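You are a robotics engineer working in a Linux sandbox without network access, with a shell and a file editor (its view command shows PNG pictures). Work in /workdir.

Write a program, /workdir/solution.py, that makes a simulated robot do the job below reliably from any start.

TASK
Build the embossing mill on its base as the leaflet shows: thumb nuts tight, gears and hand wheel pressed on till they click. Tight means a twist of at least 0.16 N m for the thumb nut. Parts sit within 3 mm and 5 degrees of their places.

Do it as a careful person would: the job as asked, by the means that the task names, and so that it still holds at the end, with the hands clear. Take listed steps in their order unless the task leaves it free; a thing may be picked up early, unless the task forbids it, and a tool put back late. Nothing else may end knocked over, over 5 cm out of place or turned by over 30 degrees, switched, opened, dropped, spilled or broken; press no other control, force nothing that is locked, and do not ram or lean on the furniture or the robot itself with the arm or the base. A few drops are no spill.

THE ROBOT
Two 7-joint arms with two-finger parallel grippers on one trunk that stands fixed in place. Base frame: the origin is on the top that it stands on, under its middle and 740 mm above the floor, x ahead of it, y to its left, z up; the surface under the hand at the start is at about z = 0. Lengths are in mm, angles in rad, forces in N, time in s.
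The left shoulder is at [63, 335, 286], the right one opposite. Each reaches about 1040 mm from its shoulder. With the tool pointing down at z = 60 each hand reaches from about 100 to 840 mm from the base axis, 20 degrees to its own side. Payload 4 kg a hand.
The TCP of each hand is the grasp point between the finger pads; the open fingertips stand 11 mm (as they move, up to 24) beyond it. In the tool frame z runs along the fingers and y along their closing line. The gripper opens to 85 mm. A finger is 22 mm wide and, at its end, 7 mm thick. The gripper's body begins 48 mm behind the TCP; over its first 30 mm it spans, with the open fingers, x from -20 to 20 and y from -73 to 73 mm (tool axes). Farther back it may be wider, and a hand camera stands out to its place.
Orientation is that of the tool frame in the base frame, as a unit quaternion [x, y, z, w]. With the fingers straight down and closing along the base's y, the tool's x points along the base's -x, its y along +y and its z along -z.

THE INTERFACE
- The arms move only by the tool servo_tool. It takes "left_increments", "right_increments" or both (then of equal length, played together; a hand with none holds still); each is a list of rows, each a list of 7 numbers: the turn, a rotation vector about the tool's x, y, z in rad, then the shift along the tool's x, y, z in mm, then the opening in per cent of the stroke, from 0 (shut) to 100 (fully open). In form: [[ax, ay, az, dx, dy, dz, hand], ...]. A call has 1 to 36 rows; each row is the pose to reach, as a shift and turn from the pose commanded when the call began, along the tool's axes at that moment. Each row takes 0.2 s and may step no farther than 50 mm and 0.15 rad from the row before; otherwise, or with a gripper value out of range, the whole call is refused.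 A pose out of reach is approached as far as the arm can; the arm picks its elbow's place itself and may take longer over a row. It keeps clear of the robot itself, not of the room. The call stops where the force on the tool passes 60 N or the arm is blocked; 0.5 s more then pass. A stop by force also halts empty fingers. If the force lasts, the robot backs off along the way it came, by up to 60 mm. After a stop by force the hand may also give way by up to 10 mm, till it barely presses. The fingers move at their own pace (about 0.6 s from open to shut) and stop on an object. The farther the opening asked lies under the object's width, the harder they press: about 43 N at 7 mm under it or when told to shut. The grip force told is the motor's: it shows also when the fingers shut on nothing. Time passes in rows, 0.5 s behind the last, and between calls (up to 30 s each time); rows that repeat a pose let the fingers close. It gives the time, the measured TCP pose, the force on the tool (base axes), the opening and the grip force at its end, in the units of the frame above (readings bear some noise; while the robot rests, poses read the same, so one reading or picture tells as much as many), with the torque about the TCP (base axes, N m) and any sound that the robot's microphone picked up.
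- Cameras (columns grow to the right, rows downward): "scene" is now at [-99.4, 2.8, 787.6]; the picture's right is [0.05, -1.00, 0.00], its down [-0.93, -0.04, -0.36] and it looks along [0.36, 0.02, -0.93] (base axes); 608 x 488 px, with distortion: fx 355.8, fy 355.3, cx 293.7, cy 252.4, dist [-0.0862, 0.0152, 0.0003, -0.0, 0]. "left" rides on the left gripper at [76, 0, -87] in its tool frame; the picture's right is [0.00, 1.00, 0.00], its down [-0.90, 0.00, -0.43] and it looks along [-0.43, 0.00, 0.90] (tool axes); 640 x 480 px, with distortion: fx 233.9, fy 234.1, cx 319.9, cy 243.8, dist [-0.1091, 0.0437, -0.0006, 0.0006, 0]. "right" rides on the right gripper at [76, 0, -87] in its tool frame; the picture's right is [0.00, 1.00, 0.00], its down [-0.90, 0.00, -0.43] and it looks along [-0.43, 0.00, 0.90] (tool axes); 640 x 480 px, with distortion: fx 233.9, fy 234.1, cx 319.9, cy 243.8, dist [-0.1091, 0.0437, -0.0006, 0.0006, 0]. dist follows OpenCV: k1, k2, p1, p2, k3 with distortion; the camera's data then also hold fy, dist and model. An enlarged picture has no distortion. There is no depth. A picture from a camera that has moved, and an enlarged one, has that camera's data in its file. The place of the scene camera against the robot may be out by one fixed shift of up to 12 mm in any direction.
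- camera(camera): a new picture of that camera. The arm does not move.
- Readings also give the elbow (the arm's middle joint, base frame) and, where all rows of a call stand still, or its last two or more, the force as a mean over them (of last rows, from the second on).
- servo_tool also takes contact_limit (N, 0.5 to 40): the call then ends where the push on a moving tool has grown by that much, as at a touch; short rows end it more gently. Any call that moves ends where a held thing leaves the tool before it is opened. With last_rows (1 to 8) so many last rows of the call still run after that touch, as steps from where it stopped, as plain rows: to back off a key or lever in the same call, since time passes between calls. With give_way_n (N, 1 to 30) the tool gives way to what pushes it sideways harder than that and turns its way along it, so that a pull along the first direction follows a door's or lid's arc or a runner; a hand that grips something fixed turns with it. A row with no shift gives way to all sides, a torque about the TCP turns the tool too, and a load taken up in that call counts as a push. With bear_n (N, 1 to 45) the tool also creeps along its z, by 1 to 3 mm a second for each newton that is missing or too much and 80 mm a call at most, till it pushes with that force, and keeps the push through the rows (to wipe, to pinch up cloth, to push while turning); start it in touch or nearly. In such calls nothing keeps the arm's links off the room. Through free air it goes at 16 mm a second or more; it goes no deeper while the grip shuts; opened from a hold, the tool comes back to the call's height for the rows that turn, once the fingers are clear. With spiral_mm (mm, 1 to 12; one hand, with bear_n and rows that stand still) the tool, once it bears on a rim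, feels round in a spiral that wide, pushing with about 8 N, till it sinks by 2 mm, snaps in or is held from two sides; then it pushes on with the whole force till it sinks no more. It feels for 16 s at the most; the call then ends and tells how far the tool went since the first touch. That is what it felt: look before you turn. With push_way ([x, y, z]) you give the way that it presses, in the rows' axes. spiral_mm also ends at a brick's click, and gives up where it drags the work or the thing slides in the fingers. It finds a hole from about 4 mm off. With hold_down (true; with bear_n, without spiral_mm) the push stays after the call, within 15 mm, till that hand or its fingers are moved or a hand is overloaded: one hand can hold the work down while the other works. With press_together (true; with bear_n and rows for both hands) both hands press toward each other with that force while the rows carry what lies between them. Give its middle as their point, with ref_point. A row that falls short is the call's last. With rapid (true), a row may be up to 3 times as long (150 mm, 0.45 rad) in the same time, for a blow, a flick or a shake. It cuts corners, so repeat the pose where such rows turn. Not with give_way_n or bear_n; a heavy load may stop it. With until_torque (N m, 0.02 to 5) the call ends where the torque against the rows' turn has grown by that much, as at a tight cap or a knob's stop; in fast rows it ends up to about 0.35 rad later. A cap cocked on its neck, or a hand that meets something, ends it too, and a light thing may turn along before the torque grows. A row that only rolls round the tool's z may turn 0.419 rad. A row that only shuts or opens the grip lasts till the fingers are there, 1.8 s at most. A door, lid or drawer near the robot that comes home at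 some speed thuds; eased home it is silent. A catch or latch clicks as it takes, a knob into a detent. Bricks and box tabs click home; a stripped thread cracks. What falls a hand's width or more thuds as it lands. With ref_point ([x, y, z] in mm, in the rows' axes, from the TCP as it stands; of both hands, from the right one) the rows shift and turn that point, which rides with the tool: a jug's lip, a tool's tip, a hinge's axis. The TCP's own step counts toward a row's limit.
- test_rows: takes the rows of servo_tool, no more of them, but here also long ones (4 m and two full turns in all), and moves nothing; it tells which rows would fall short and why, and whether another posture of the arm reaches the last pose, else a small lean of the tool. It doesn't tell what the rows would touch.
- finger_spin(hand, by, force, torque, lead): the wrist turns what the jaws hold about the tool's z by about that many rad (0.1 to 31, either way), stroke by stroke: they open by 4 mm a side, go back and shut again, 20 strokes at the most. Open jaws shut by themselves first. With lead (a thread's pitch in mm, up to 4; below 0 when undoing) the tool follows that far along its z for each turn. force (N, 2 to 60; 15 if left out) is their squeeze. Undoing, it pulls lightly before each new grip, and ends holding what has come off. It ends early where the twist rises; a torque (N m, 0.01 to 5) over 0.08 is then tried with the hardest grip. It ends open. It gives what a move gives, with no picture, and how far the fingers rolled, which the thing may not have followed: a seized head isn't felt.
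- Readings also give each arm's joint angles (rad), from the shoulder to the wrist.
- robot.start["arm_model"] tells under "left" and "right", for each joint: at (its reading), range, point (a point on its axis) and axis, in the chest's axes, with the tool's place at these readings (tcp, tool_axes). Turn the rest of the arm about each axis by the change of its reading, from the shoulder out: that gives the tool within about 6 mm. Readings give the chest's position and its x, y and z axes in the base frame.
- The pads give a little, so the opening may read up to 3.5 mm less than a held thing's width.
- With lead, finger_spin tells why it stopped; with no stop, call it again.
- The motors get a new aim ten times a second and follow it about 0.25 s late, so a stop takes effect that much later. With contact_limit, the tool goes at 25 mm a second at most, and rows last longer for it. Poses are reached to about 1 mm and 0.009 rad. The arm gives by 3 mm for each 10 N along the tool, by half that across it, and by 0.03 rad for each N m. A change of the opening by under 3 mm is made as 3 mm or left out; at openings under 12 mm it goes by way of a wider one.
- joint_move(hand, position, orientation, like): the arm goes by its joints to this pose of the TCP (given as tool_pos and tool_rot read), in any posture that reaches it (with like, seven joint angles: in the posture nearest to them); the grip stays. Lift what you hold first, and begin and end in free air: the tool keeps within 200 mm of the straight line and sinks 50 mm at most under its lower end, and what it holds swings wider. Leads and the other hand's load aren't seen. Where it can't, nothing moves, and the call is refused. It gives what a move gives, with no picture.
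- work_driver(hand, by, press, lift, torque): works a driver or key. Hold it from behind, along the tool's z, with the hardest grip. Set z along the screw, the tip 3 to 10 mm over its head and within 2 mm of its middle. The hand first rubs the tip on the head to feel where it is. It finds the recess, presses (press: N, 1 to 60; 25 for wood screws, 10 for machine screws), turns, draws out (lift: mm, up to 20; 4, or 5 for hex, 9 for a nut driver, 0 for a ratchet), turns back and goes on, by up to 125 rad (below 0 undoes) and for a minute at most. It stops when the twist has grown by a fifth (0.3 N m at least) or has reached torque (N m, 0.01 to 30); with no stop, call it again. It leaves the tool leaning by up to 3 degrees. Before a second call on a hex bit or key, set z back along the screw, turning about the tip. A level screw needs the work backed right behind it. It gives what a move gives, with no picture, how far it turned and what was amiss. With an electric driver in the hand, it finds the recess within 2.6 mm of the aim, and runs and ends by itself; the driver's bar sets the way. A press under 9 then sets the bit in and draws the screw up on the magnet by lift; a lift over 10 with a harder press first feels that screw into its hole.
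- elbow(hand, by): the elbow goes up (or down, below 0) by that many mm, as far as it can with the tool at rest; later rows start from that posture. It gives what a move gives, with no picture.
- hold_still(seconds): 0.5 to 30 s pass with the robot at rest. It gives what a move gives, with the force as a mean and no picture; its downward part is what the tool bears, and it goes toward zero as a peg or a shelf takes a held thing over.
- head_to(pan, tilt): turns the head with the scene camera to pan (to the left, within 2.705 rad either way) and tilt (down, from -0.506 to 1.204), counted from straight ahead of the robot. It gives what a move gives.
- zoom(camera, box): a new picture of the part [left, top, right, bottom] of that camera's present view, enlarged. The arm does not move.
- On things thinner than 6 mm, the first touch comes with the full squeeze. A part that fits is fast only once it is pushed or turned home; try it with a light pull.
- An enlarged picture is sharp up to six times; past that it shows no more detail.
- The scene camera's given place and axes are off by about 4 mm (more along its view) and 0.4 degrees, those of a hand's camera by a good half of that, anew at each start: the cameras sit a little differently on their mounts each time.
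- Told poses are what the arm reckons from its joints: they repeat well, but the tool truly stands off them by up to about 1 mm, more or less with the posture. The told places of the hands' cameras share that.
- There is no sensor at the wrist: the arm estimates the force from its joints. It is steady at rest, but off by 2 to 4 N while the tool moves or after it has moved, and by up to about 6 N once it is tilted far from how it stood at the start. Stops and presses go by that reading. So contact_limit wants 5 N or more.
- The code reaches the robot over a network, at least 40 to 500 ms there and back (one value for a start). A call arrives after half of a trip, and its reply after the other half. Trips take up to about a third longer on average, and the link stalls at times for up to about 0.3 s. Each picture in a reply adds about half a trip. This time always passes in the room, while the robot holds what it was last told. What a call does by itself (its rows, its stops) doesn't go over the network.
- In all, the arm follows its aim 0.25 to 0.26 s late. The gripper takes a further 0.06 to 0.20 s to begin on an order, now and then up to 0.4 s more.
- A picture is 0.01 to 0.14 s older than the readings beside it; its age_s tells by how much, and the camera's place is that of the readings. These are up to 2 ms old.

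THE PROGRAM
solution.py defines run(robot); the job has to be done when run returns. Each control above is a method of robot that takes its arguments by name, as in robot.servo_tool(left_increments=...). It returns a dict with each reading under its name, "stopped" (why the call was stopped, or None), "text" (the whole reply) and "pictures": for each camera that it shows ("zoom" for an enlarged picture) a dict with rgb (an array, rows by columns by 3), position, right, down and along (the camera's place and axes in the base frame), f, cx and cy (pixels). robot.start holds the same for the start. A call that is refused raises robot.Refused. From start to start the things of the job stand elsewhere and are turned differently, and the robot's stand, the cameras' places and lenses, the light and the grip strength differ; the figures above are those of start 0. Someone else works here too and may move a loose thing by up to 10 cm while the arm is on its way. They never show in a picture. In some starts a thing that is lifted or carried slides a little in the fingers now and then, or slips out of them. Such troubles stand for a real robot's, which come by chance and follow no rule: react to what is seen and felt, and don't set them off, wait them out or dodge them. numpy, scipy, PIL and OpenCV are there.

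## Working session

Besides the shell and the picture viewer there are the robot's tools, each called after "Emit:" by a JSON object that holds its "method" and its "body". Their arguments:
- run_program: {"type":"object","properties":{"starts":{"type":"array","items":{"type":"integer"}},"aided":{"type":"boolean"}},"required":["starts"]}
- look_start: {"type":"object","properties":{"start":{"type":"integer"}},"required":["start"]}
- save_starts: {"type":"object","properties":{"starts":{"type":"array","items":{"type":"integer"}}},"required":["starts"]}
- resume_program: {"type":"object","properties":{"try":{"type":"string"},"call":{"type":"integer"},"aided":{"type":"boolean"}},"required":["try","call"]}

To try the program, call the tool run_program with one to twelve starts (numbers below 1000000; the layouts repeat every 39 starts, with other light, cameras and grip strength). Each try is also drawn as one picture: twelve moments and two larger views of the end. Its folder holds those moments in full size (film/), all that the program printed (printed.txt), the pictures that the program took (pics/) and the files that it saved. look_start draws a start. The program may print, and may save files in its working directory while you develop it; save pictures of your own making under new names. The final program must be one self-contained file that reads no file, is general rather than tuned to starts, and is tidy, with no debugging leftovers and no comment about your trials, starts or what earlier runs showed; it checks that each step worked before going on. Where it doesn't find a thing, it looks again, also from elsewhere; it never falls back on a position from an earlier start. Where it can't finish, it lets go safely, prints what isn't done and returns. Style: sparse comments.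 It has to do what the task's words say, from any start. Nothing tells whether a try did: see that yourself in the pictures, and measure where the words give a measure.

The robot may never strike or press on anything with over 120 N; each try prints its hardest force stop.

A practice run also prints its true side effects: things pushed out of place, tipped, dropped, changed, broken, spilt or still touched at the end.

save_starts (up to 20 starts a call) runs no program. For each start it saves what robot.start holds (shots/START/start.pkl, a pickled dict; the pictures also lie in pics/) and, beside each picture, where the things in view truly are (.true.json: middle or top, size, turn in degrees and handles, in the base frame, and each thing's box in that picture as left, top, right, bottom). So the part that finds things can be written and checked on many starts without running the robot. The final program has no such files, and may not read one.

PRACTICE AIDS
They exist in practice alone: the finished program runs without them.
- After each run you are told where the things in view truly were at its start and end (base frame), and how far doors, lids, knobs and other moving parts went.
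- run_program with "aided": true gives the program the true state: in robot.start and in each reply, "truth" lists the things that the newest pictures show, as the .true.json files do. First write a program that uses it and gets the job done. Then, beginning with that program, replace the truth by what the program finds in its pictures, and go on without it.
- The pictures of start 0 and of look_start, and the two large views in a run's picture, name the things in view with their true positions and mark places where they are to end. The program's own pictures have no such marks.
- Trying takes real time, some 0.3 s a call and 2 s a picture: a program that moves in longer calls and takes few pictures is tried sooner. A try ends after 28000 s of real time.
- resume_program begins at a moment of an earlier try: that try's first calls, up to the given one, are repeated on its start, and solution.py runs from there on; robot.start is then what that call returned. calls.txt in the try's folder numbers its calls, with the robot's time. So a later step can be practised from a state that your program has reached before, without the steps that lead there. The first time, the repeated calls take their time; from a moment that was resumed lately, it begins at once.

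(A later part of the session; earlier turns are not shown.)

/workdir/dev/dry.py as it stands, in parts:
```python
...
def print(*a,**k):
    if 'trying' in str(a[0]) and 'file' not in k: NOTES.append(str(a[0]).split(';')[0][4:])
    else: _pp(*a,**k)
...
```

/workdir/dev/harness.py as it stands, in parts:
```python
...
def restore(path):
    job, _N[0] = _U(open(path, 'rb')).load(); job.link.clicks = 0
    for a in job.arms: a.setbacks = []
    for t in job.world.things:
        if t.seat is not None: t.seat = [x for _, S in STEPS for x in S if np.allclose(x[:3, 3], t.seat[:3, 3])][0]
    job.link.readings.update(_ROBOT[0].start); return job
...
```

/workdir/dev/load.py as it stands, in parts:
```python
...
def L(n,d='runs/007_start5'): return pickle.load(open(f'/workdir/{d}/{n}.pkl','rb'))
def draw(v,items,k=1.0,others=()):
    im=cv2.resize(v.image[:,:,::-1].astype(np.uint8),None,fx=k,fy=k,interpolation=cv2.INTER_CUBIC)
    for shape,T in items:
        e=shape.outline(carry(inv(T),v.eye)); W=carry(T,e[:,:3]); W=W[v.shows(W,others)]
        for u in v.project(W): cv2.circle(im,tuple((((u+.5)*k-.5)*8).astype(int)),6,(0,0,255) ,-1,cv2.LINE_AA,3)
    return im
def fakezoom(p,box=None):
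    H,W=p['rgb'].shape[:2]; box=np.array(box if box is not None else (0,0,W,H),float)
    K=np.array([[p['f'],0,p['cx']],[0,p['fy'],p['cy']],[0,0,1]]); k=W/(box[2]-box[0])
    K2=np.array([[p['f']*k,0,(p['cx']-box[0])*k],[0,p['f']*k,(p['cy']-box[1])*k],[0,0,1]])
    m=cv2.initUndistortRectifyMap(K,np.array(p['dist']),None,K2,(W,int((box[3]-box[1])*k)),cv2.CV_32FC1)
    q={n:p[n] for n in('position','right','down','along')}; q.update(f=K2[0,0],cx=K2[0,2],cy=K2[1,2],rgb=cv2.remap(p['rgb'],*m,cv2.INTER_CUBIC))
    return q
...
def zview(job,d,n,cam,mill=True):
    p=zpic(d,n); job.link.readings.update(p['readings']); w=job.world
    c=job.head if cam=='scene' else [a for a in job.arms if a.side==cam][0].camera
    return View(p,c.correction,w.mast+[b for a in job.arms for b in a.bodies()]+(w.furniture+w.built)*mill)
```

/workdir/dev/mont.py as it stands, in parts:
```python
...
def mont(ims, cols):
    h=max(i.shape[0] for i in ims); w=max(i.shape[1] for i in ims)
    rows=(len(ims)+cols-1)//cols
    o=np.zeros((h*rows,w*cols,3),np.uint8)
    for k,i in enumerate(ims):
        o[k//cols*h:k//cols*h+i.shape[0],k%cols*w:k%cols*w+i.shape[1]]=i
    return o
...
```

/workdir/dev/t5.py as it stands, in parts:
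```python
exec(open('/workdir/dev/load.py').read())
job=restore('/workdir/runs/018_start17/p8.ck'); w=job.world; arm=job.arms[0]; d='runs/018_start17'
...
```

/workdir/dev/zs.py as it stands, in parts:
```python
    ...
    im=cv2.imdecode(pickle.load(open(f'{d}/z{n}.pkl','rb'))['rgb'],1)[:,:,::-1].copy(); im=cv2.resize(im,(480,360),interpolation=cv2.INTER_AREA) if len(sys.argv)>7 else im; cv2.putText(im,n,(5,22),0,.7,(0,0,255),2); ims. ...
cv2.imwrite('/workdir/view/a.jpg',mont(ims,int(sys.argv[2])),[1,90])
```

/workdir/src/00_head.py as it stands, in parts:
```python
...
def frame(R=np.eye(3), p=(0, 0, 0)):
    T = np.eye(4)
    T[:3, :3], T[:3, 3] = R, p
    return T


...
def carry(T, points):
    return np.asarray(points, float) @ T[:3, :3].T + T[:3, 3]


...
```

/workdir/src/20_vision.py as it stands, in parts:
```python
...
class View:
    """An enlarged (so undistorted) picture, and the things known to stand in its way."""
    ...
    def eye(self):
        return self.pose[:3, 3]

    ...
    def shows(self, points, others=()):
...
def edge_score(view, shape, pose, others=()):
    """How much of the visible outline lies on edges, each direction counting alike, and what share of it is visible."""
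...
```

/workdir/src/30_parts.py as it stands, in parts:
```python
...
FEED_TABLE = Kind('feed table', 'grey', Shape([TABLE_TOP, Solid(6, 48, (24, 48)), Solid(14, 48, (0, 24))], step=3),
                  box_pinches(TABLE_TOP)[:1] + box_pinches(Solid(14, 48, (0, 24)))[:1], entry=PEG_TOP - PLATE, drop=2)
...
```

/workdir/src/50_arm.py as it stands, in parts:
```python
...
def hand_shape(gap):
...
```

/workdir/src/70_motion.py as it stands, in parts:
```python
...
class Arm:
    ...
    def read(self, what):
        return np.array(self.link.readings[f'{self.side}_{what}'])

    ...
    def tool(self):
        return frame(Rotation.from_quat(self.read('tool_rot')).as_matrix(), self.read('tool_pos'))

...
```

Emit:
{"method": "run_program", "body": {"starts": [17,12,30]}}

```text
start 17: the program ran to its end; ended at 253 s after 89 calls; force stops 0; side effects: mill table0 is still touched; picture: runs/022_start17/film.png
truly, at the start (base frame, mm): side cheek middle [197.0, -59.0, 20.0], turned 6.0 degrees; side cheek middle [149.0, 90.0, 20.0], turned -100.0 degrees; white bearing middle [188.0, 453.0, 20.0], turned 83.0 degrees; white bearing middle [412.0, 471.0, 20.0], turned 25.0 degrees; black bearing middle [315.0, 201.0, 9.0], turned 28.0 degrees; black bearing middle [385.0, 168.0, 9.0], turned -2.0 degrees; pressure pad middle [292.0, 342.0, 4.0], turned -51.0 degrees; pressure pad middle [238.0, 182.0, 4.0], turned 166.0 degrees; feed table middle [553.0, 436.0, 28.0], turned 24.0 degrees; feed table middle [408.0, 352.0, 28.0], turned 6.0 degrees; plain roller middle [432.0, 1.0, 22.0], turned -173.0 degrees; patterned roller middle [504.0, 13.0, 22.0], turned -174.0 degrees; top bridge middle [527.0, -367.0, 16.0], turned 40.0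 degrees; thumb nut middle [198.0, -161.0, 9.0], turned 80.0 degrees; thumb nut middle [380.0, -264.0, 9.0], turned -35.0 degrees; thumb nut middle [307.0, -155.0, 9.0], turned -67.0 degrees
truly, at the end (base frame, mm): side cheek middle [197.0, -59.0, 20.0], turned 6.0 degrees; side cheek middle [149.0, 90.0, 20.0], turned -100.0 degrees; white bearing middle [188.0, 453.0, 20.0], turned 83.0 degrees; white bearing middle [412.0, 471.0, 20.0], turned 25.0 degrees; black bearing middle [315.0, 201.0, 9.0], turned 28.0 degrees; black bearing middle [385.0, 168.0, 9.0], turned -2.0 degrees; pressure pad middle [292.0, 342.0, 4.0], turned -51.0 degrees; pressure pad middle [238.0, 182.0, 4.0], turned 166.0 degrees; feed table middle [553.0, 363.0, 28.0], turned -90.0 degrees; feed table middle [248.0, 10.0, 42.0], turned -90.0 degrees; plain roller middle [432.0, 1.0, 22.0], turned -173.0 degrees; patterned roller middle [504.0, 13.0, 22.0], turned -174.0 degrees; top bridge middle [527.0, -367.0, 16.0], turned 40.0 degrees; thumb nut middle [198.0, -161.0, 9.0], turned 80.0 degrees; thumb nut middle [380.0, -264.0, 9.0], turned -35.0 degrees; thumb nut middle [307.0, -155.0, 9.0], turned -67.0 degrees
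EXC on.py", line 1003, in play
    raise Trouble(f'the {self.side} arm fell short: {reply["stopped"]}')
<run_path>.Trouble: the left arm fell short: None
 1798826386.0024104 1798826775.471228

start 12: the program ran to its end; ended at 19 s after 11 calls; force stops 0; side effects: none; picture: runs/022_start12/film.png
truly, at the start (base frame, mm): side cheek middle [180.0, 346.0, 20.0], turned -148.0 degrees; side cheek middle [512.0, 523.0, 20.0], turned 15.0 degrees; white bearing middle [378.0, 296.0, 20.0], turned 78.0 degrees; white bearing middle [377.0, 228.0, 20.0], turned -74.0 degrees; black bearing middle [146.0, 89.0, 9.0], turned -48.0 degrees; black bearing middle [134.0, 229.0, 9.0], turned 15.0 degrees; pressure pad middle [71.0, 434.0, 4.0], turned 138.0 degrees; pressure pad middle [207.0, 202.0, 4.0], turned -179.0 degrees; feed table middle [399.0, 406.0, 28.0], turned -120.0 degrees; feed table middle [239.0, 586.0, 28.0], turned 148.0 degrees; plain roller middle [420.0, 50.0, 22.0], turned -175.0 degrees; patterned roller middle [492.0, 59.0, 22.0], turned -177.0 degrees; top bridge middle [459.0, -257.0, 16.0], turned 6.0 degrees; thumb nut middle [312.0, -226.0, 9.0], turned 144.0 degrees; thumb nut middle [328.0, -46.0, 9.0], turned -92.0 degrees; thumb nut middle [379.0, -163.0, 9.0], turned -66.0 degrees
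truly, at the end (base frame, mm): side cheek middle [180.0, 346.0, 20.0], turned -148.0 degrees; side cheek middle [512.0, 523.0, 20.0], turned 15.0 degrees; white bearing middle [378.0, 296.0, 20.0], turned 78.0 degrees; white bearing middle [377.0, 228.0, 20.0], turned -74.0 degrees; black bearing middle [146.0, 89.0, 9.0], turned -48.0 degrees; black bearing middle [134.0, 229.0, 9.0], turned 15.0 degrees; pressure pad middle [71.0, 434.0, 4.0], turned 138.0 degrees; pressure pad middle [207.0, 202.0, 4.0], turned -179.0 degrees; feed table middle [399.0, 406.0, 28.0], turned -120.0 degrees; feed table middle [239.0, 586.0, 28.0], turned 148.0 degrees; plain roller middle [420.0, 50.0, 22.0], turned -175.0 degrees; patterned roller middle [492.0, 59.0, 22.0], turned -177.0 degrees; top bridge middle [459.0, -257.0, 16.0], turned 6.0 degrees; thumb nut middle [312.0, -226.0, 9.0], turned 144.0 degrees; thumb nut middle [328.0, -46.0, 9.0], turned -92.0 degrees; thumb nut middle [379.0, -163.0, 9.0], turned -66.0 degrees
EXC "solution.py", line 1410, in calibrate
    raise Trouble('the base does not fit its pictures')
<run_path>.Trouble: the base does not fit its pictures
 1798826385.9089994 1798826412.3924766

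start 30: the program ran to its end; ended at 190 s after 81 calls; force stops 0; side effects: none; picture: runs/022_start30/film.png
truly, at the start (base frame, mm): side cheek middle [291.0, -80.0, 20.0], turned -84.0 degrees; side cheek middle [288.0, 233.0, 20.0], turned 154.0 degrees; white bearing middle [357.0, 127.0, 20.0], turned -89.0 degrees; white bearing middle [100.0, 185.0, 20.0], turned -154.0 degrees; black bearing middle [173.0, -180.0, 9.0], turned -13.0 degrees; black bearing middle [351.0, 7.0, 9.0], turned 98.0 degrees; pressure pad middle [246.0, 56.0, 4.0], turned 1.0 degrees; pressure pad middle [452.0, 184.0, 4.0], turned 145.0 degrees; feed table middle [464.0, 62.0, 28.0], turned -78.0 degrees; feed table middle [652.0, 143.0, 28.0], turned 78.0 degrees; plain roller middle [430.0, -201.0, 22.0], turned -179.0 degrees; patterned roller middle [502.0, -197.0, 22.0], turned 179.0 degrees; top bridge middle [436.0, -463.0, 16.0], turned 1.0 degrees; thumb nut middle [193.0, -459.0, 9.0], turned 30.0 degrees; thumb nut middle [303.0, -504.0, 9.0], turned -82.0 degrees; thumb nut middle [253.0, -314.0, 9.0], turned 1.0 degrees
truly, at the end (base frame, mm): side cheek middle [291.0, -80.0, 20.0], turned -84.0 degrees; side cheek middle [298.0, -119.0, 34.0], turned 90.0 degrees; white bearing middle [357.0, 127.0, 20.0], turned -89.0 degrees; white bearing middle [100.0, 185.0, 20.0], turned -154.0 degrees; black bearing middle [173.0, -180.0, 9.0], turned -13.0 degrees; black bearing middle [351.0, 7.0, 9.0], turned 98.0 degrees; pressure pad middle [246.0, 56.0, 4.0], turned 1.0 degrees; pressure pad middle [452.0, 184.0, 4.0], turned 145.0 degrees; feed table middle [347.0, -190.0, 42.0], turned -90.0 degrees; feed table middle [248.0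, -190.0, 42.0], turned 90.0 degrees; plain roller middle [430.0, -201.0, 22.0], turned -179.0 degrees; patterned roller middle [502.0, -197.0, 22.0], turned 179.0 degrees; top bridge middle [436.0, -463.0, 16.0], turned 1.0 degrees; thumb nut middle [193.0, -459.0, 9.0], turned 30.0 degrees; thumb nut middle [303.0, -504.0, 9.0], turned -82.0 degrees; thumb nut middle [253.0, -314.0, 9.0], turned 1.0 degrees
EXC File "solution.py", line 1544, in approach
    raise Trouble(f'no hand can take the {kind.name}')
<run_path>.Trouble: no hand can take the side cheek
 1798826384.541287 1798826684.7772088
```

```bash
cd /workdir; dev/l 022_start17 1000 260 | sed -n '/CKPT prepared/,$p' | grep -v "^ " | cut -c1-250
```

```text
[28 48s r83] CKPT prepared call 28
[28 48s r83] mill [295.9 10.54 0.86 0.03 0.2 0.01] bench [-350.14 -599.33 451.51 602.65] corr [([-2.65, -0.95, 6.31, 0.14, 0.15, 0.04]), ([ 1.15, -0.43, 1.55, -0.08, 0.37, 0.01]), ([ 2.12, 0.38, 1.07, 0.42, -0.17, 0.11])]
[28 48s r83] ===== 1 feed table
[28 48s r84] choose ('feed table', 'left', 1.18, 'grasp', ([ -0. , -0. , 55.64, -127.26, 127.26, 0.05]), 'tilt', 0, 'open', (70.0), 'rel', 0.0, ([-50., 0., 14.])) (0.2s)
[29 74s r105] sv left 21 {} [406.8, 352.6, 140.2] gap 70.4 F [1.5, -0.9, 1.5] err [-1.8 -1.8 0.2 -0.4 0.2 0.1] 
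[30 74s r107] update 19 [('white bearing', 409.9, 471.6, 20.1, 115, 1.61), ('feed table', 406.7, 351.6, 27.4, 97, 1.55), ('pressure pad', 291.0, 342.7, 3.8, 39, 1.09)]
[30 74s r107] choose ('feed table', 'left', 0.08, 'grasp', ([ -0. , 0. , 55.63, 127.27, -127.27, 0.02]), 'tilt', 0, 'open', (70.0), 'rel', 0.0, ([-50., 0., 14.])) (0.2s)
[31 76s r109] sv left 2 {} [407.2, 352.3, 79.0] gap 70.4 F [2.1, -0.3, 0.4] err [-1.5 -1.6 -0.1 -0.2 0.3 0.1] 
[32 78s r111] sv left 1 {'cl': 9} [406.2, 351.3, 55.9] gap 70.4 F [1.2, -0.3, 0.6] err [-2.1 -2. 0.3 -0. 0.4 0. ] 
[33 80s r113] sv left 1 {'cl': 40} [406.1, 351.3, 55.8] gap 53.7 F [0.2, -0.1, 1.8] err [-2.2 -2. 0.2 -0.5 0.4 0. ] 
[34 85s r123] sv left 24 {} [245.2, 10.8, 97.3] gap 53.9 F [1.9, 0.6, -1.8] err [-2.7 -1.4 1.8 -0.2 0.3 -0.1] 
[35 85s r124] sight_load 0.73 moved [0.62 0.48 6.08] [ 0.16 -1.32 0.07] at [ 0.62 0.48 34.21]
[36 85s r125] sight_seat (([ 0.49, -0.13, 0.03, -0.01, 0.14, -0.01]), 'part', ([-1.85, 0.71, 20.53, 1.56, -0.43, -0.23])) (1.0s)
[37 87s r127] sv left 2 {} [247.9, 11.8, 100.4] gap 53.9 F [1.5, -0.1, -0.3] err [-2.3 -1.4 1.4 -0.1 0.3 0.1] 
[38 89s r130] sv left 7 {'cl': 8} [247.4, 11.8, 77.4] gap 53.9 F [1.6, 2.5, 0.6] err [-2.4 -1.4 1.7 0. 0.2 -0.1] 
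[38 89s r131] advance (True, (0.4, 4.5, 4, 8), 'part', ([ 0.12, 0.13, 0.65, 0.1 , -0.1 , -0.24])) (3.4s)
[38 89s r131] advance (True, (0.4, 4.5, 45, 15), 'part', ([ 0.12, 0.13, 0.65, 0.1 , -0.1 , -0.24])) (0.0s)
[39 89s r131] sight_load 0.26 moved [4.12 0.02 5.93] [-0. 19.44 0.02] at [ 4.74 0.5 40.14]
[40 89s r133] sight_seat (([ 0.68, -0.06, -0.47, 0.04, 0.01, -0.05]), 'part', ([ -0.13, -13.35, -3.12, -19.39, 0.05, -0.15])) (1.1s)
[41 91s r135] sv left 1 {'cl': 40} [247.6, 11.4, 77.2] gap 60.7 F [0.7, -0.2, 1.3] err [-2.2 -1.8 1.5 -0.3 0.2 -0.1] 
[42 92s r136] sv left 2 {} [248.0, 11.8, 106.0] gap 60.7 F [1.4, 0.5, -0.2] err [-1.9 -1.3 1.9 -0.3 0.2 -0.1] 
[43 92s r136] offset ('feed table', 0.72, ([-0.21, 0.2 , -0.55, 0.37, 0.06, -0.04])) (0.7s)
[43 92s r136] CKPT p1 call 43
[43 92s r136] ===== 2 feed table
[43 92s r137] choose ('feed table', 'left', 0.79, 'grasp', ([ -0. , -0. , 55.63, -127.27, 127.27, 0.03]), 'tilt', 0, 'open', (70.0), 'rel', 0.0, ([50., 0., 14.])) (0.1s)
[44 97s r141] sv left 20 {} [551.0, 437.4, 140.8] gap 70.0 F [1.5, -1.0, 1.2] err [-1.8 -1.9 -0.8 -0.1 0.3 -0.1] 
[45 97s r143] update 18 [('feed table', 551.4, 436.0, 27.7, 114, 1.57)]
[45 97s r143] choose ('feed table', 'left', 0.09, 'grasp', ([ -0. , 0. , 55.64, 127.26, -127.26, 0.05]), 'tilt', 0, 'open', (70.0), 'rel', 0.0, ([50., 0., 14.])) (0.1s)
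[46 100s r146] sv left 2 {} [551.9, 436.1, 79.9] gap 70.0 F [0.3, -0.4, 1.5] err [-1.7 -1.8 -0.5 -0.3 0.3 -0. ] 
[47 101s r147] sv left 1 {'cl': 9} [550.8, 436.0, 54.9] gap 70.0 F [0.7, -1.4, 2.4] err [-2.5 -1.9 -1.4 -0.1 0.2 0.1] 
[48 103s r150] sv left 1 {'cl': 40} [550.8, 435.9, 55.4] gap 53.7 F [-0.4, 1.3, 1.4] err [-2.5 -2. -0.9 -0.2 0.1 0.1] 
[49 105s r152] sv left 25 {} [551.5, 435.3, 182.0] gap 42.9 F [-0.2, -0.7, 1.0] err [ 0. 0. 0. -0. 0. 0.] STOP stopped in row 4 (left hand): the held thing left the tool; the commanded pose is now the measured one 
[49 105s r152] text:  stopped in row 4 (left hand): the held thing left the tool; the commanded pose is now the measured one
[49 105s r152] PRINT the feed table left the fingers; trying again
[50 106s r154] sv left 4 {} [552.6, 436.0, 238.0] gap 84.7 F [0.2, -0.9, 1.6] err [-0.1 -0.2 0.5 0.2 -0.1 0. ] 
[51 106s r155] update 18 [('feed table', 578.2, 434.5, 27.1, 132, 1.38)]
[51 106s r155] choose ('feed table', 'left', 0.64, 'grasp', ([ 0. , 0. , 55.63, 127.27, -127.27, 0.02]), 'tilt', 0, 'open', (70.0), 'rel', 0.0, ([50., 0., 14.])) (0.1s)
[52 109s r158] sv left 6 {} [577.8, 434.1, 139.9] gap 70.0 F [0.0, -0.5, 2.2] err [-0.4 -0.2 0.1 0.2 0.1 0. ] 
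[53 109s r160] update 18 [('feed table', 577.3, 433.7, 27.3, 132, 1.35)]
[53 109s r160] choose ('feed table', 'left', 0.1, 'grasp', ([ -0. , 0. , 55.63, 127.27, -127.27, 0.01]), 'tilt', 0, 'open', (70.0), 'rel', 0.0, ([50., 0., 14.])) (0.1s)
[54 111s r162] sv left 2 {} [578.4, 434.4, 79.2] gap 70.0 F [0.3, 0.1, 2.8] err [ 0.5 0.7 0.2 0.1 0.1 -0. ] 
[55 113s r163] sv left 1 {'cl': 9} [576.8, 433.2, 55.2] gap 70.0 F [0.0, -0.1, 1.2] err [-0.1 0.3 0. -0. -0. -0.1] 
[56 115s r166] sv left 1 {'cl': 40} [576.8, 433.2, 55.5] gap 53.7 F [0.4, 0.4, 2.0] err [-0.1 0.3 0.3 -0. -0. -0.1] 
[57 121s r175] sv left 27 {} [346.8, 9.9, 98.1] gap 53.7 F [1.4, -0.5, -0.6] err [-0. -0.1 -1. 0.1 -0. 0.1] 
[58 121s r177] sight_load 0.65 moved [-2.93 0. -7.57] [ 0. -5.94 -0.03] at [-2.93 0. 20.56]
[59 121s r178] sight_seat (([ 0.5 , -0.23, 1.19, -0.02, -0.15, 0.03]), 'part', ([ 0.1 , 5.44, 34.33, 6.02, 0.2 , 0.14])) (0.9s)
[60 122s r180] sv left 2 {} [347.1, 9.8, 88.2] gap 53.7 F [1.7, 0.9, 0.0] err [ 0.6 0.2 -0.9 0.3 -0.2 -0.2] 
[61 124s r182] sv left 7 {'cl': 8} [346.9, 9.8, 84.1] gap 53.7 F [-0.2, 0.3, 0.6] err [ 0. 0. 0. -0. 0. -0.] STOP stopped in row 4 (left hand): CONTACT
[62 141s r212] sv left 3 {'bear_n': 9, 'push_way': ([-0.11, -0. , 0.99]), 'spiral_mm': 3} [345.2, 13.8, 81.4] gap 53.7 F [-1.1, -9.8, 5.5] err [ 0. 0. 0. -0. -0. -0.] 
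[62 141s r212] text:  the left tool went since the first touch: [-1.3, 3.9, -2.5]
[62 141s r212] pressed 2.7 moment [ 0.18 0.13 -0.1 ]
[63 142s r215] sv left 5 {'cl': 8} [345.1, 14.0, 81.2] gap 53.7 F [-0.1, -1.6, 1.5] err [ 0. 0. 0. -0. 0. 0.] STOP stopped in row 3 (left hand): CONTACT
[64 160s r244] sv left 3 {'bear_n': 9, 'push_way': ([-0.17, -0.02, 0.99]), 'spiral_mm': 3} [343.9, 14.6, 80.3] gap 53.7 F [3.0, -3.9, 7.5] err [ 0. 0. 0. -0. -0. -0.] 
[64 160s r244] text:  the left tool went since the first touch: [-1.4, 0.5, -0.8]
[64 160s r244] pressed 0.9 moment [ 0. 0.23 -0.19]
[65 161s r246] sv left 4 {'cl': 8} [343.9, 14.7, 80.1] gap 53.7 F [1.3, -2.2, 1.1] err [ 0. 0. 0. 0. 0. -0.] STOP stopped in row 3 (left hand): CONTACT
[65 161s r246] advance (False, (0.4, 4.5, 4, 8), 'part', ([-2.71, 1.22, 16.07, -4.7 , 0.21, 3.47])) (66.9s)
[66 162s r248] sv left 3 {} [344.1, 14.8, 93.0] gap 53.7 F [0.9, -0.7, -0.3] err [ 0.2 0.1 -0. 0. 0. 0. ] 
[67 162s r249] sight_load 0.64 moved [-0.18 -0.06 0.05] [-0.04 -0.1 0.08] at [-3.11 -0.06 20.61]
[68 162s r250] sight_seat (([ 0.72, -0.39, 0.59, -0.03, -0.12, -0.01]), 'part', ([-2.73, 1.7 , 29.49, -4.59, 0.21, 3.42])) (0.9s)
[69 164s r252] sv left 2 {} [347.0, 9.6, 87.1] gap 53.7 F [1.7, 0.4, 0.0] err [ 0.5 0.5 -0.5 -0. 0. 0.1] 
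[70 165s r254] sv left 7 {'cl': 8} [346.6, 9.5, 83.2] gap 53.7 F [1.2, -0.1, 0.3] err [ 0. 0. 0. 0. 0. -0.] STOP stopped in row 4 (left hand): CONTACT
[71 182s r283] sv left 3 {'bear_n': 9, 'push_way': ([-0.11, -0. , 0.99]), 'spiral_mm': 3} [347.7, 14.2, 80.7] gap 53.7 F [1.3, -4.1, 10.1] err [ 0. 0. 0. -0. -0. -0.] 
[71 182s r283] text:  the left tool went since the first touch: [1.1, 4.6, -2.5]
[71 182s r283] pressed 2.5 moment [-0.27 0.37 -0.18]
[72 184s r285] sv left 5 {'cl': 8} [347.3, 14.3, 80.3] gap 53.7 F [0.3, -0.4, 1.8] err [0. 0. 0. 0. 0. 0.] STOP stopped in row 3 (left hand): CONTACT
[73 201s r314] sv left 3 {'bear_n': 9, 'push_way': ([-0.15, 0. , 0.99]), 'spiral_mm': 3} [346.6, 11.5, 80.7] gap 53.7 F [1.4, 1.8, 7.5] err [0. 0. 0. 0. 0. 0.] 
[73 201s r314] text:  the left tool went since the first touch: [-0.7, -3.0, 0.7]
[73 201s r314] pressed -0.4 moment [-0.09 -0.09 -0.11]
[74 202s r316] sv left 5 {'cl': 8} [345.9, 12.0, 80.3] gap 53.7 F [1.2, -0.9, 0.8] err [ 0. 0. 0. 0. 0. -0.] STOP stopped in row 3 (left hand): CONTACT
[74 202s r316] advance (False, (0.4, 4.5, 4, 8), 'part', ([-0.38, 0.49, 16.73, -2.71, -0.49, 0.94])) (64.3s)
[75 203s r318] sv left 3 {} [345.0, 11.2, 92.5] gap 53.7 F [0.6, -0.7, 0.1] err [-0.9 -0.8 -0.1 -0.1 -0.1 0. ] 
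[76 203s r319] sight_load 0.68 moved [-0.86 -0.09 -6.22] [-0.04 -1.15 0.01] at [-3.97 -0.15 14.38]
[77 203s r320] sight_seat (([ 0.34, -0.51, 0.54, -0.04, -0.07, -0.03]), 'part', ([-0.91, 2.1 , 34.98, -1.64, -0.57, 0.95])) (0.8s)
[78 205s r321] sv left 2 {} [346.5, 9.0, 81.9] gap 53.7 F [1.7, 1.4, 1.9] err [-0.7 0.3 0.4 0.5 0. -0.1] 
[79 206s r323] sv left 8 {'cl': 8} [346.7, 9.0, 81.7] gap 53.7 F [1.4, 2.7, 1.5] err [ 0. 0. 0. 0. -0. -0.] STOP stopped in row 4 (left hand): CONTACT
[80 224s r344] sv left 3 {'bear_n': 9, 'push_way': ([-0.13, 0. , 0.99]), 'spiral_mm': 3} [346.2, 13.2, 79.9] gap 53.7 F [1.0, -0.8, 9.8] err [ 0. 0. 0. -0. 0. -0.] 
[80 224s r344] text:  the left tool went since the first touch: [-0.3, 4.4, -1.7]
[80 224s r344] pressed 1.8 moment [ 0.13 0.03 -0.05]
[81 225s r346] sv left 8 {'cl': 8} [347.2, 11.8, 80.7] gap 53.7 F [2.3, -0.1, 2.2] err [ 0. 0. 0. -0. -0. -0.] STOP stopped in row 3 (left hand): CONTACT
[82 242s r371] sv left 3 {'bear_n': 9, 'push_way': ([-0.13, 0.01, 0.99]), 'spiral_mm': 3} [346.5, 13.9, 79.8] gap 53.7 F [3.2, -2.5, 5.2] err [ 0. 0. 0. -0. -0. 0.] 
[82 242s r371] text:  the left tool went since the first touch: [-0.8, 1.6, -0.7]
[82 242s r371] pressed 0.9 moment [ 0.22 0.26 -0.08]
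[83 243s r373] sv left 8 {'cl': 8} [347.4, 14.1, 79.6] gap 53.7 F [2.2, -1.4, 2.0] err [ 0. 0. 0. -0. 0. -0.] STOP stopped in row 3 (left hand): CONTACT
[83 243s r373] advance (False, (0.4, 4.5, 4, 8), 'part', ([ 1.25, 6.02, 22.11, -0.26, -0.19, 0.52])) (51.6s)
[84 244s r375] sv left 3 {} [347.4, 14.1, 86.8] gap 53.7 F [-0.5, -1.9, -1.6] err [-0. -0. 0.3 -0. 0. -0. ] 
[84 244s r375] PRINT the feed table does not go onto its seat; trying again
[85 246s r377] sv left 1 {'cl': 15} [347.0, 13.3, 107.2] gap 53.7 F [0.5, -1.1, -1.5] err [-0.4 -0.8 0.7 -0. 0. -0. ] 
[86 250s r384] sv left 17 {} [550.8, 372.7, 72.6] gap 53.7 F [1.2, 0.8, 0.7] err [ 0.5 -1. 1. 0.3 0.1 -0.1] 
[87 250s r385] sight_load 0.59 moved [-2.54 -0.05 -0.86] [-0.03 -5.36 0.03] at [-6.52 -0.2 13.53]
[88 251s r387] sv left 1 {} [552.6, 369.6, 62.2] gap 53.7 F [-0.8, -4.8, 21.7] err [ 3.3 -2.8 15.1 1. -0.3 -0.3] 
[89 253s r389] sv left 2 {'cl': 20} [552.7, 372.4, 50.9] gap 53.7 F [0.4, -0.6, 0.3] err [ 0. 0. 0. -0. -0. 0.] STOP stopped in row 2 (left hand): CONTACT
[89 253s r389] Traceback (most recent call last):
<run_path>.Trouble: the feed table does not go onto its seat

During handling of the above exception, another exception occurred:

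Traceback (most recent call last):
<run_path>.Trouble: the left arm fell short: None
```

```bash
cd /workdir; cat > dev/t7.py <<'EOF'
exec(open('/workdir/dev/load.py').read())
ims=[]; d='runs/022_start17'
job=restore(f'{d}/p1.ck'); w=job.world; arm=job.arms[0]; w.things=[]
for n in (35,39,58,76):
    v=zview(job,d,n,arm.side,False); kind=FEED_TABLE
    g=frame(Rotation.from_rotvec(np.radians([127.27,-127.27,0])).as_matrix(),(0,0,55.63)); pose=arm.tool@inv(g)
    print(edge_score(v,kind.shape,pose))
    ims+=[draw(v,[(kind.shape,pose)],1.4)]
cv2.imwrite('view/a.jpg',mont(ims,2),[1,92])
EOF
OMP_NUM_THREADS=1 python3 dev/t7.py
```

```text
(np.float64(0.22411892822336588), 0.5481481481481482)
(np.float64(0.16494112814946987), 0.5196850393700787)
(np.float64(0.3356132395112595), 0.5481481481481482)
(np.float64(0.12417449644250271), 0.5481481481481482)
```

View /workdir/view/a.jpg

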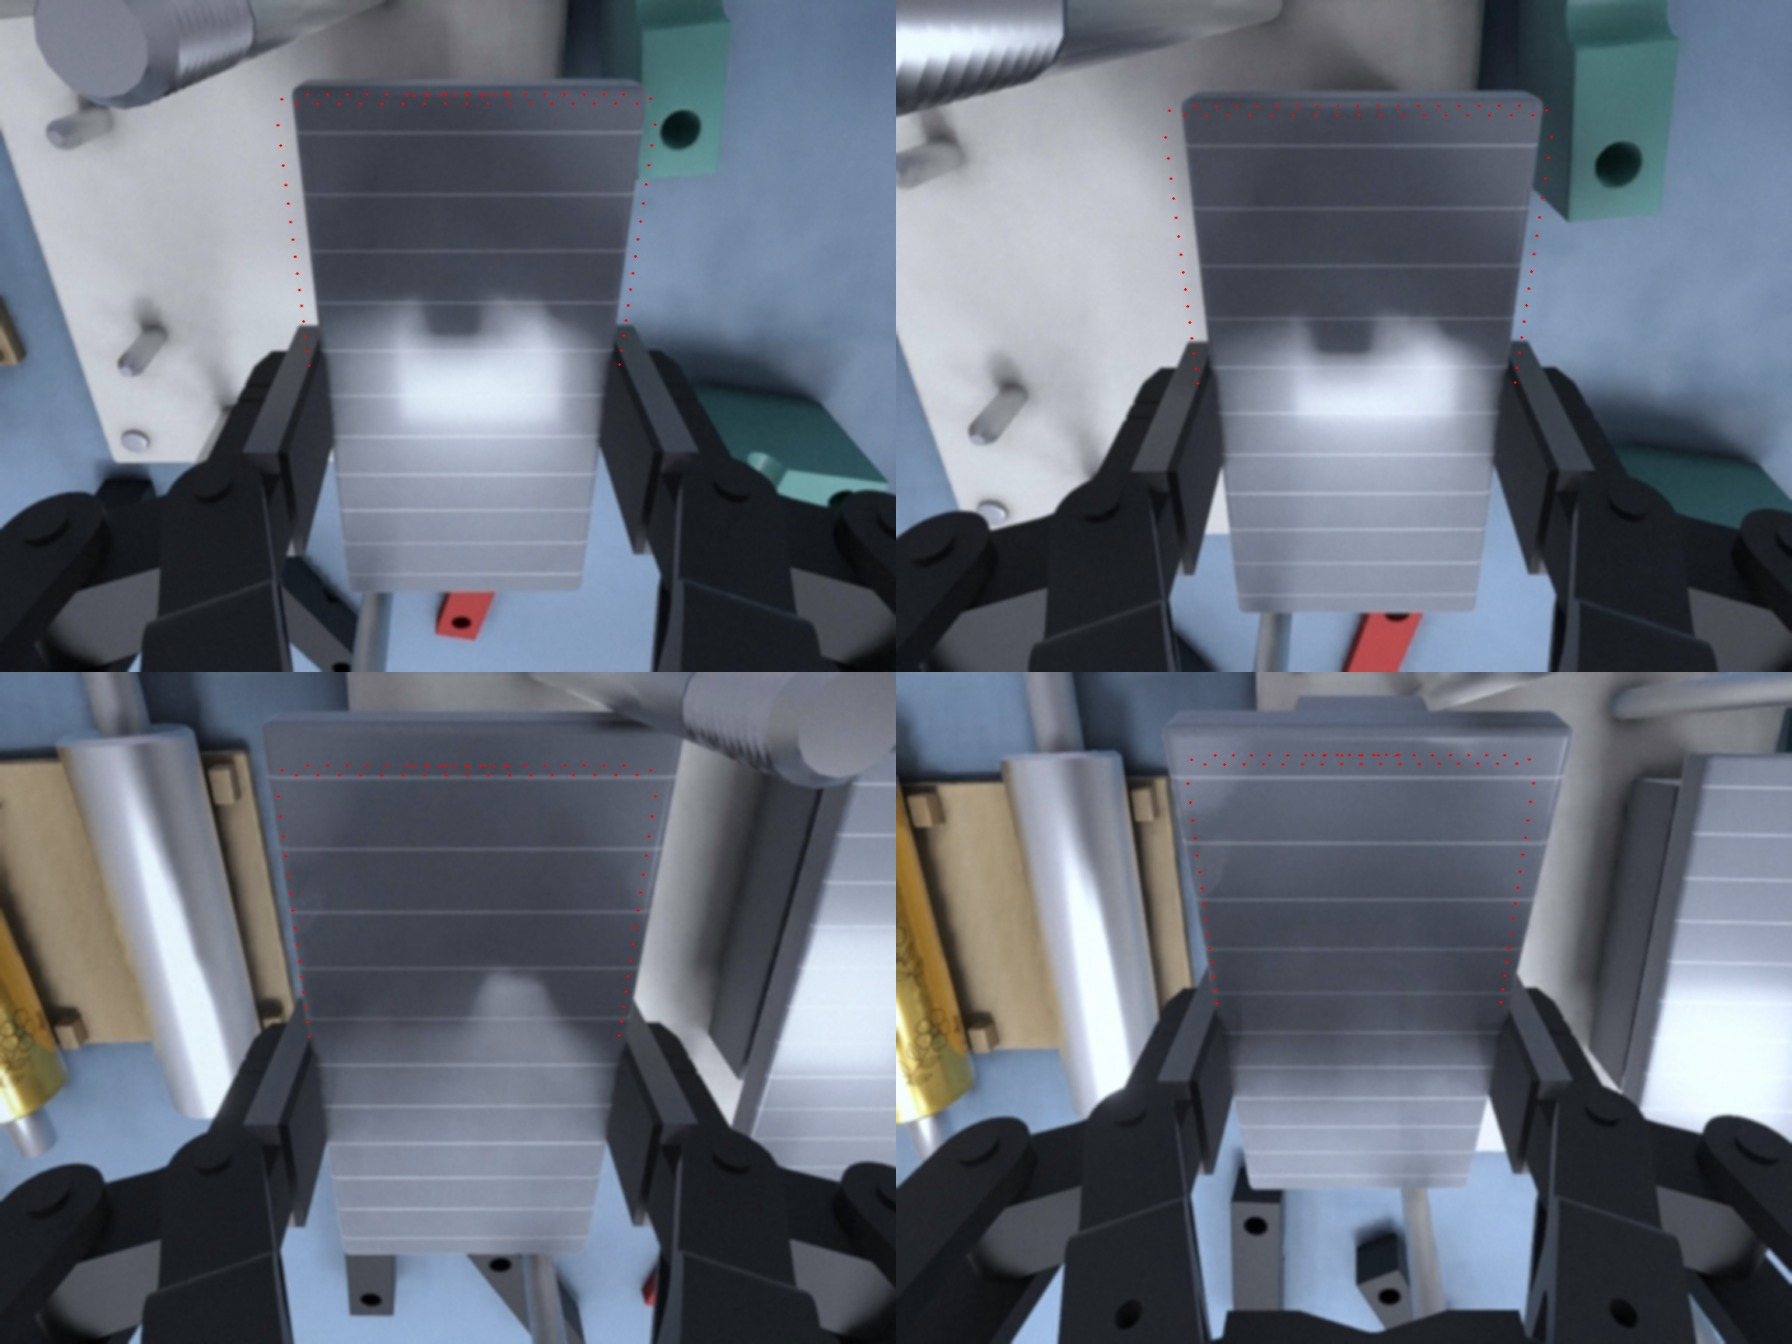

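```bash
cd /workdir; cat > dev/t8.py <<'EOF'
exec(open('/workdir/dev/load.py').read())
job=restore('runs/022_start17/p1.ck'); arm=job.arms[0]
ims=[]
for n,g in (('own10',8.5),('own35',30),('own55',47),('g100',85)):
    p=L(n); print(p.keys(),p['f'])
    if 'dist' in p: p=fakezoom(p)
    v=View(p); v.pose=arm.camera.mount.copy()
    v.blockers=[(hand_shape(round(g)),np.eye(4))]
    px=np.stack(np.meshgrid(np.arange(0,640,2),np.arange(0,480,2)),-1).reshape(-1,2).astype(float)
    P=carry(v.pose,np.c_[(px-v.centre)/v.f,np.ones(len(px))]*300)
    m=v.shows(P).reshape(240,320).astype(np.uint8); m=cv2.resize(m,(640,480),interpolation=0)
    im=(255*(v.image[:,:,::-1]/255)**0.6).astype(np.uint8); e=cv2.Canny(m*255,50,100)>0; im[e]=(0,0,255); ims.append(cv2.resize(im,None,fx=1.4,fy=1.4))
cv2.imwrite('view/a.jpg',mont(ims,2),[1,90])
EOF
OMP_NUM_THREADS=1 python3 dev/t8.py; dev/l 022_start12 30 200 | grep -v "^ "; dev/l 022_start30 1000 260 | sed -n '/CKPT prepared/,$p' | grep -v "^ \|sv " | cut -c1-330
```

```text
dict_keys(['position', 'right', 'down', 'along', 'f', 'cx', 'cy', 'fy', 'dist', 'model', 'age_s', 'rgb', 'tool']) 233.9
dict_keys(['position', 'right', 'down', 'along', 'f', 'cx', 'cy', 'fy', 'dist', 'model', 'age_s', 'rgb', 'tool']) 233.9
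dict_keys(['position', 'right', 'down', 'along', 'f', 'cx', 'cy', 'fy', 'dist', 'model', 'age_s', 'rgb', 'tool']) 233.9
dict_keys(['position', 'right', 'down', 'along', 'f', 'cx', 'cy', 'age_s', 'rgb', 'tool']) 780.4
[3 7s r11] sv left 14 {} [524.7, 328.9, 795.1] gap 85.0 F [-0.6, 1.6, -2.2] err [ 0. 0. 0. -0. 0. 0.] 
[4 9s r13] sv right 7 {} [302.3, 112.2, 278.5] gap 85.0 F [0.6, 0.8, 0.3] err [ 0. 0. 0. 0. 0. -0.] 
[6 12s r17] sv right 14 {} [327.0, 56.1, 210.1] gap 85.0 F [0.0, 2.6, -0.5] err [ 0.9 0.3 -0. 0.2 -0. 0.1] 
[8 16s r21] sv right 15 {} [341.7, 122.2, 237.1] gap 85.0 F [-1.5, 0.5, 0.8] err [ 0.2 0.6 0.5 0.3 -0.1 0.3] 
[10 19s r25] sv right 14 {} [296.3, 147.1, 206.8] gap 85.0 F [0.5, 0.0, 0.3] err [ 0.5 0.6 -0. 0.3 -0. 0.1] 
[11 19s r26] Traceback (most recent call last):
<run_path>.Trouble: the base does not fit its pictures

[28 53s r89] CKPT prepared call 28
[28 53s r89] mill [ 298.08 -190.57 0.87 -0.03 0.09 -0.05] bench [-349.03 -598.94 451.72 604.06] corr [([ 1.53, 2.73, -2.25, 0.02, 0.09, -0.11]), ([-1.74, 0.08, -2.32, -0.26, 0.12, 0.06]), ([-10.19, -0.2 , -5.21, -0.02, 0.32, 0.19])]
[28 53s r89] ===== 1 feed table
[28 53s r89] choose ('feed table', 'right', 1.14, 'grasp', ([ -0. , -0. , 55.64, -127.26, 127.26, 0.05]), 'tilt', 0, 'open', (70.0), 'rel', 0.0, ([50., 0., 14.])) (0.3s)
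[30 82s r114] update 18 [('feed table', 463.8, 61.1, 27.0, 12, 1.41)]
[30 82s r114] choose ('feed table', 'right', 0.04, 'grasp', ([ -0. , -0.01, 55.64, -127.24, 127.24, 0.09]), 'tilt', 0, 'open', (70.0), 'rel', 0.0, ([50., 0., 14.])) (0.2s)
[35 92s r129] sight_load 0.68 moved [ 0.27 -0.1 -3.67] [-0.02 -0.89 0.05] at [ 0.3 -0.1 24.47]
[36 92s r131] sight_seat (([-0.67, -0.43, -1.3 , -0.11, -0.28, -0.07]), 'part', ([-0. , 0.61, 32.94, 1.36, 0.3 , -0.1 ])) (1.3s)
[38 97s r138] advance (True, (0.4, 4.5, 4, 8), 'part', ([ 0.72, -0.32, 3.63, 0.14, 0.05, 0.06])) (5.1s)
[39 98s r140] advance (True, (0.4, 4.5, 45, 15), 'part', ([ 0.72, -0.12, 3.43, 0.46, 0.05, 0.06])) (1.8s)
[40 98s r141] sight_load 0.68 moved [-3.61 -0.02 2.69] [-0.03 4.57 0.03] at [-3.3 -0.12 27.16]
[41 98s r142] sight_seat (([-0.96, -0.31, -0.95, -0.05, -0.07, -0.07]), 'part', ([ 1. , 1.16, 0.44, -4.16, -0.13, 0.02])) (1.5s)
[44 102s r147] offset ('feed table', 0.84, ([-1.02, 0.99, -0.99, 0.57, 0.47, 0.12])) (0.9s)
[44 102s r147] CKPT p1 call 44
[44 102s r147] ===== 2 feed table
[44 102s r148] choose ('feed table', 'left', 1.14, 'grasp', ([ 0. , 0. , 55.64, 127.26, 127.26, -0.04]), 'tilt', 0, 'open', (70.0), 'rel', 0.0, ([-50., 0., 14.])) (0.5s)
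[48 117s r165] update 17 [('feed table', 652.5, 141.2, 27.3, 167, 1.5)]
[48 117s r165] choose ('feed table', 'left', 0.04, 'grasp', ([ 0. , -0. , 55.63, -127.27, -127.27, -0.02]), 'tilt', 0, 'open', (70.0), 'rel', 0.0, ([-50., 0., 14.])) (0.1s)
[53 129s r182] sight_load 0.78 moved [ 0.08 -0.41 -0.69] [-0.11 -0.79 -0.13] at [ 0.07 -0.41 27.44]
[54 129s r183] sight_seat (([ 0.1 , -0.63, 0.54, -0.09, 0.09, 0.06]), 'part', ([ 1.02, 0.22, 29.98, 0.52, 0.17, -0.04])) (1.0s)
[56 133s r189] advance (True, (0.4, 4.5, 4, 8), 'part', ([0.02, 0.68, 0.08, 0.52, 0.17, 0.04])) (3.8s)
[56 133s r189] advance (True, (0.4, 4.5, 45, 15), 'part', ([0.02, 0.68, 0.08, 0.52, 0.17, 0.04])) (0.0s)
[57 133s r190] sight_load 0.28 moved [1.94 0.03 2.42] [-0.03 16.92 0.11] at [ 2.01 -0.38 29.86]
[58 133s r191] sight_seat (([ 0.12, -0.48, -0.21, -0.07, -0.02, -0.01]), 'part', ([ -0.06, -9.43, -0.47, -16.42, 0.33, -0. ])) (1.5s)
[61 137s r195] offset ('feed table', 0.77, ([ 0.56, 0.71, -1.19, 0.72, -0.06, -0.12])) (0.8s)
[61 137s r195] CKPT p2 call 61
[61 137s r195] ===== 3 side cheek
[61 137s r199] choose ('side cheek', 'right', 1.81, 'grasp', ([ -0.01, -0. , 53.59, 180. , -0. , 0.02]), 'tilt', 0, 'open', (36.0), 'rel', 0.0, ([ 0., 70., 14.])) (4.2s)
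[65 154s r218] update 16 [('side cheek', 287.2, 232.8, 19.5, 64, 1.83)]
[65 154s r219] choose ('side cheek', 'right', 0.72, 'grasp', ([ 0.03, 0. , 53.59, -180. , -0. , 0.09]), 'tilt', 0, 'open', (36.0), 'rel', 0.0, ([ 0., 70., 14.])) (1.0s)
[70 164s r238] sight_load 0.9 moved [ 0.31 0.51 -0.26] [0.19 0.05 0.07] at [ 0.31 0.51 33.34]
[71 164s r240] sight_seat (([-0.99, 0.6 , -0.47, 0.24, -0.19, -0.01]), 'part', ([ 0.32, -1.47, 138.3 , 0.21, 0.11, -0.12])) (1.5s)
[73 169s r249] advance (True, (110.0, 112.5, 4, 8), 'part', ([ 0.49, 0.29, 109.6 , -0.36, -0.24, -0.12])) (6.1s)
[74 174s r263] advance (True, (0.4, 10.5, 45, 15), 'part', ([ 0.19, -0.31, -0.29, -0.47, -0.24, -0.12])) (13.6s)
[75 174s r264] sight_load 0.6 moved [-2.05 -0.02 3.91] [-0. 10.82 0.03] at [-1.74 0.49 37.25]
[76 174s r265] sight_seat (([-0.39, 0.45, -0.45, 0.08, -0.01, -0.12]), 'part', ([ 1.32, -0.16, -3.85, -0.31, -11.24, 0.03])) (1.6s)
[79 178s r270] offset ('side cheek', 0.91, ([-0.32, 0.13, -0.42, -0.13, -0.24, 0.3 ])) (0.7s)
[79 178s r270] CKPT p3 call 79
[79 178s r270] ===== 4 side cheek
[79 178s r280] choose None (9.5s)
[81 190s r291] update 15 [('side cheek', 289.3, -80.8, 19.6, 6, 1.7), ('black bearing', 349.5, 7.1, 8.4, 8, 1.55)]
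[81 190s r300] choose None (9.4s)
[81 190s r300] Traceback (most recent call last):
<run_path>.Trouble: no hand can take the side cheek
```

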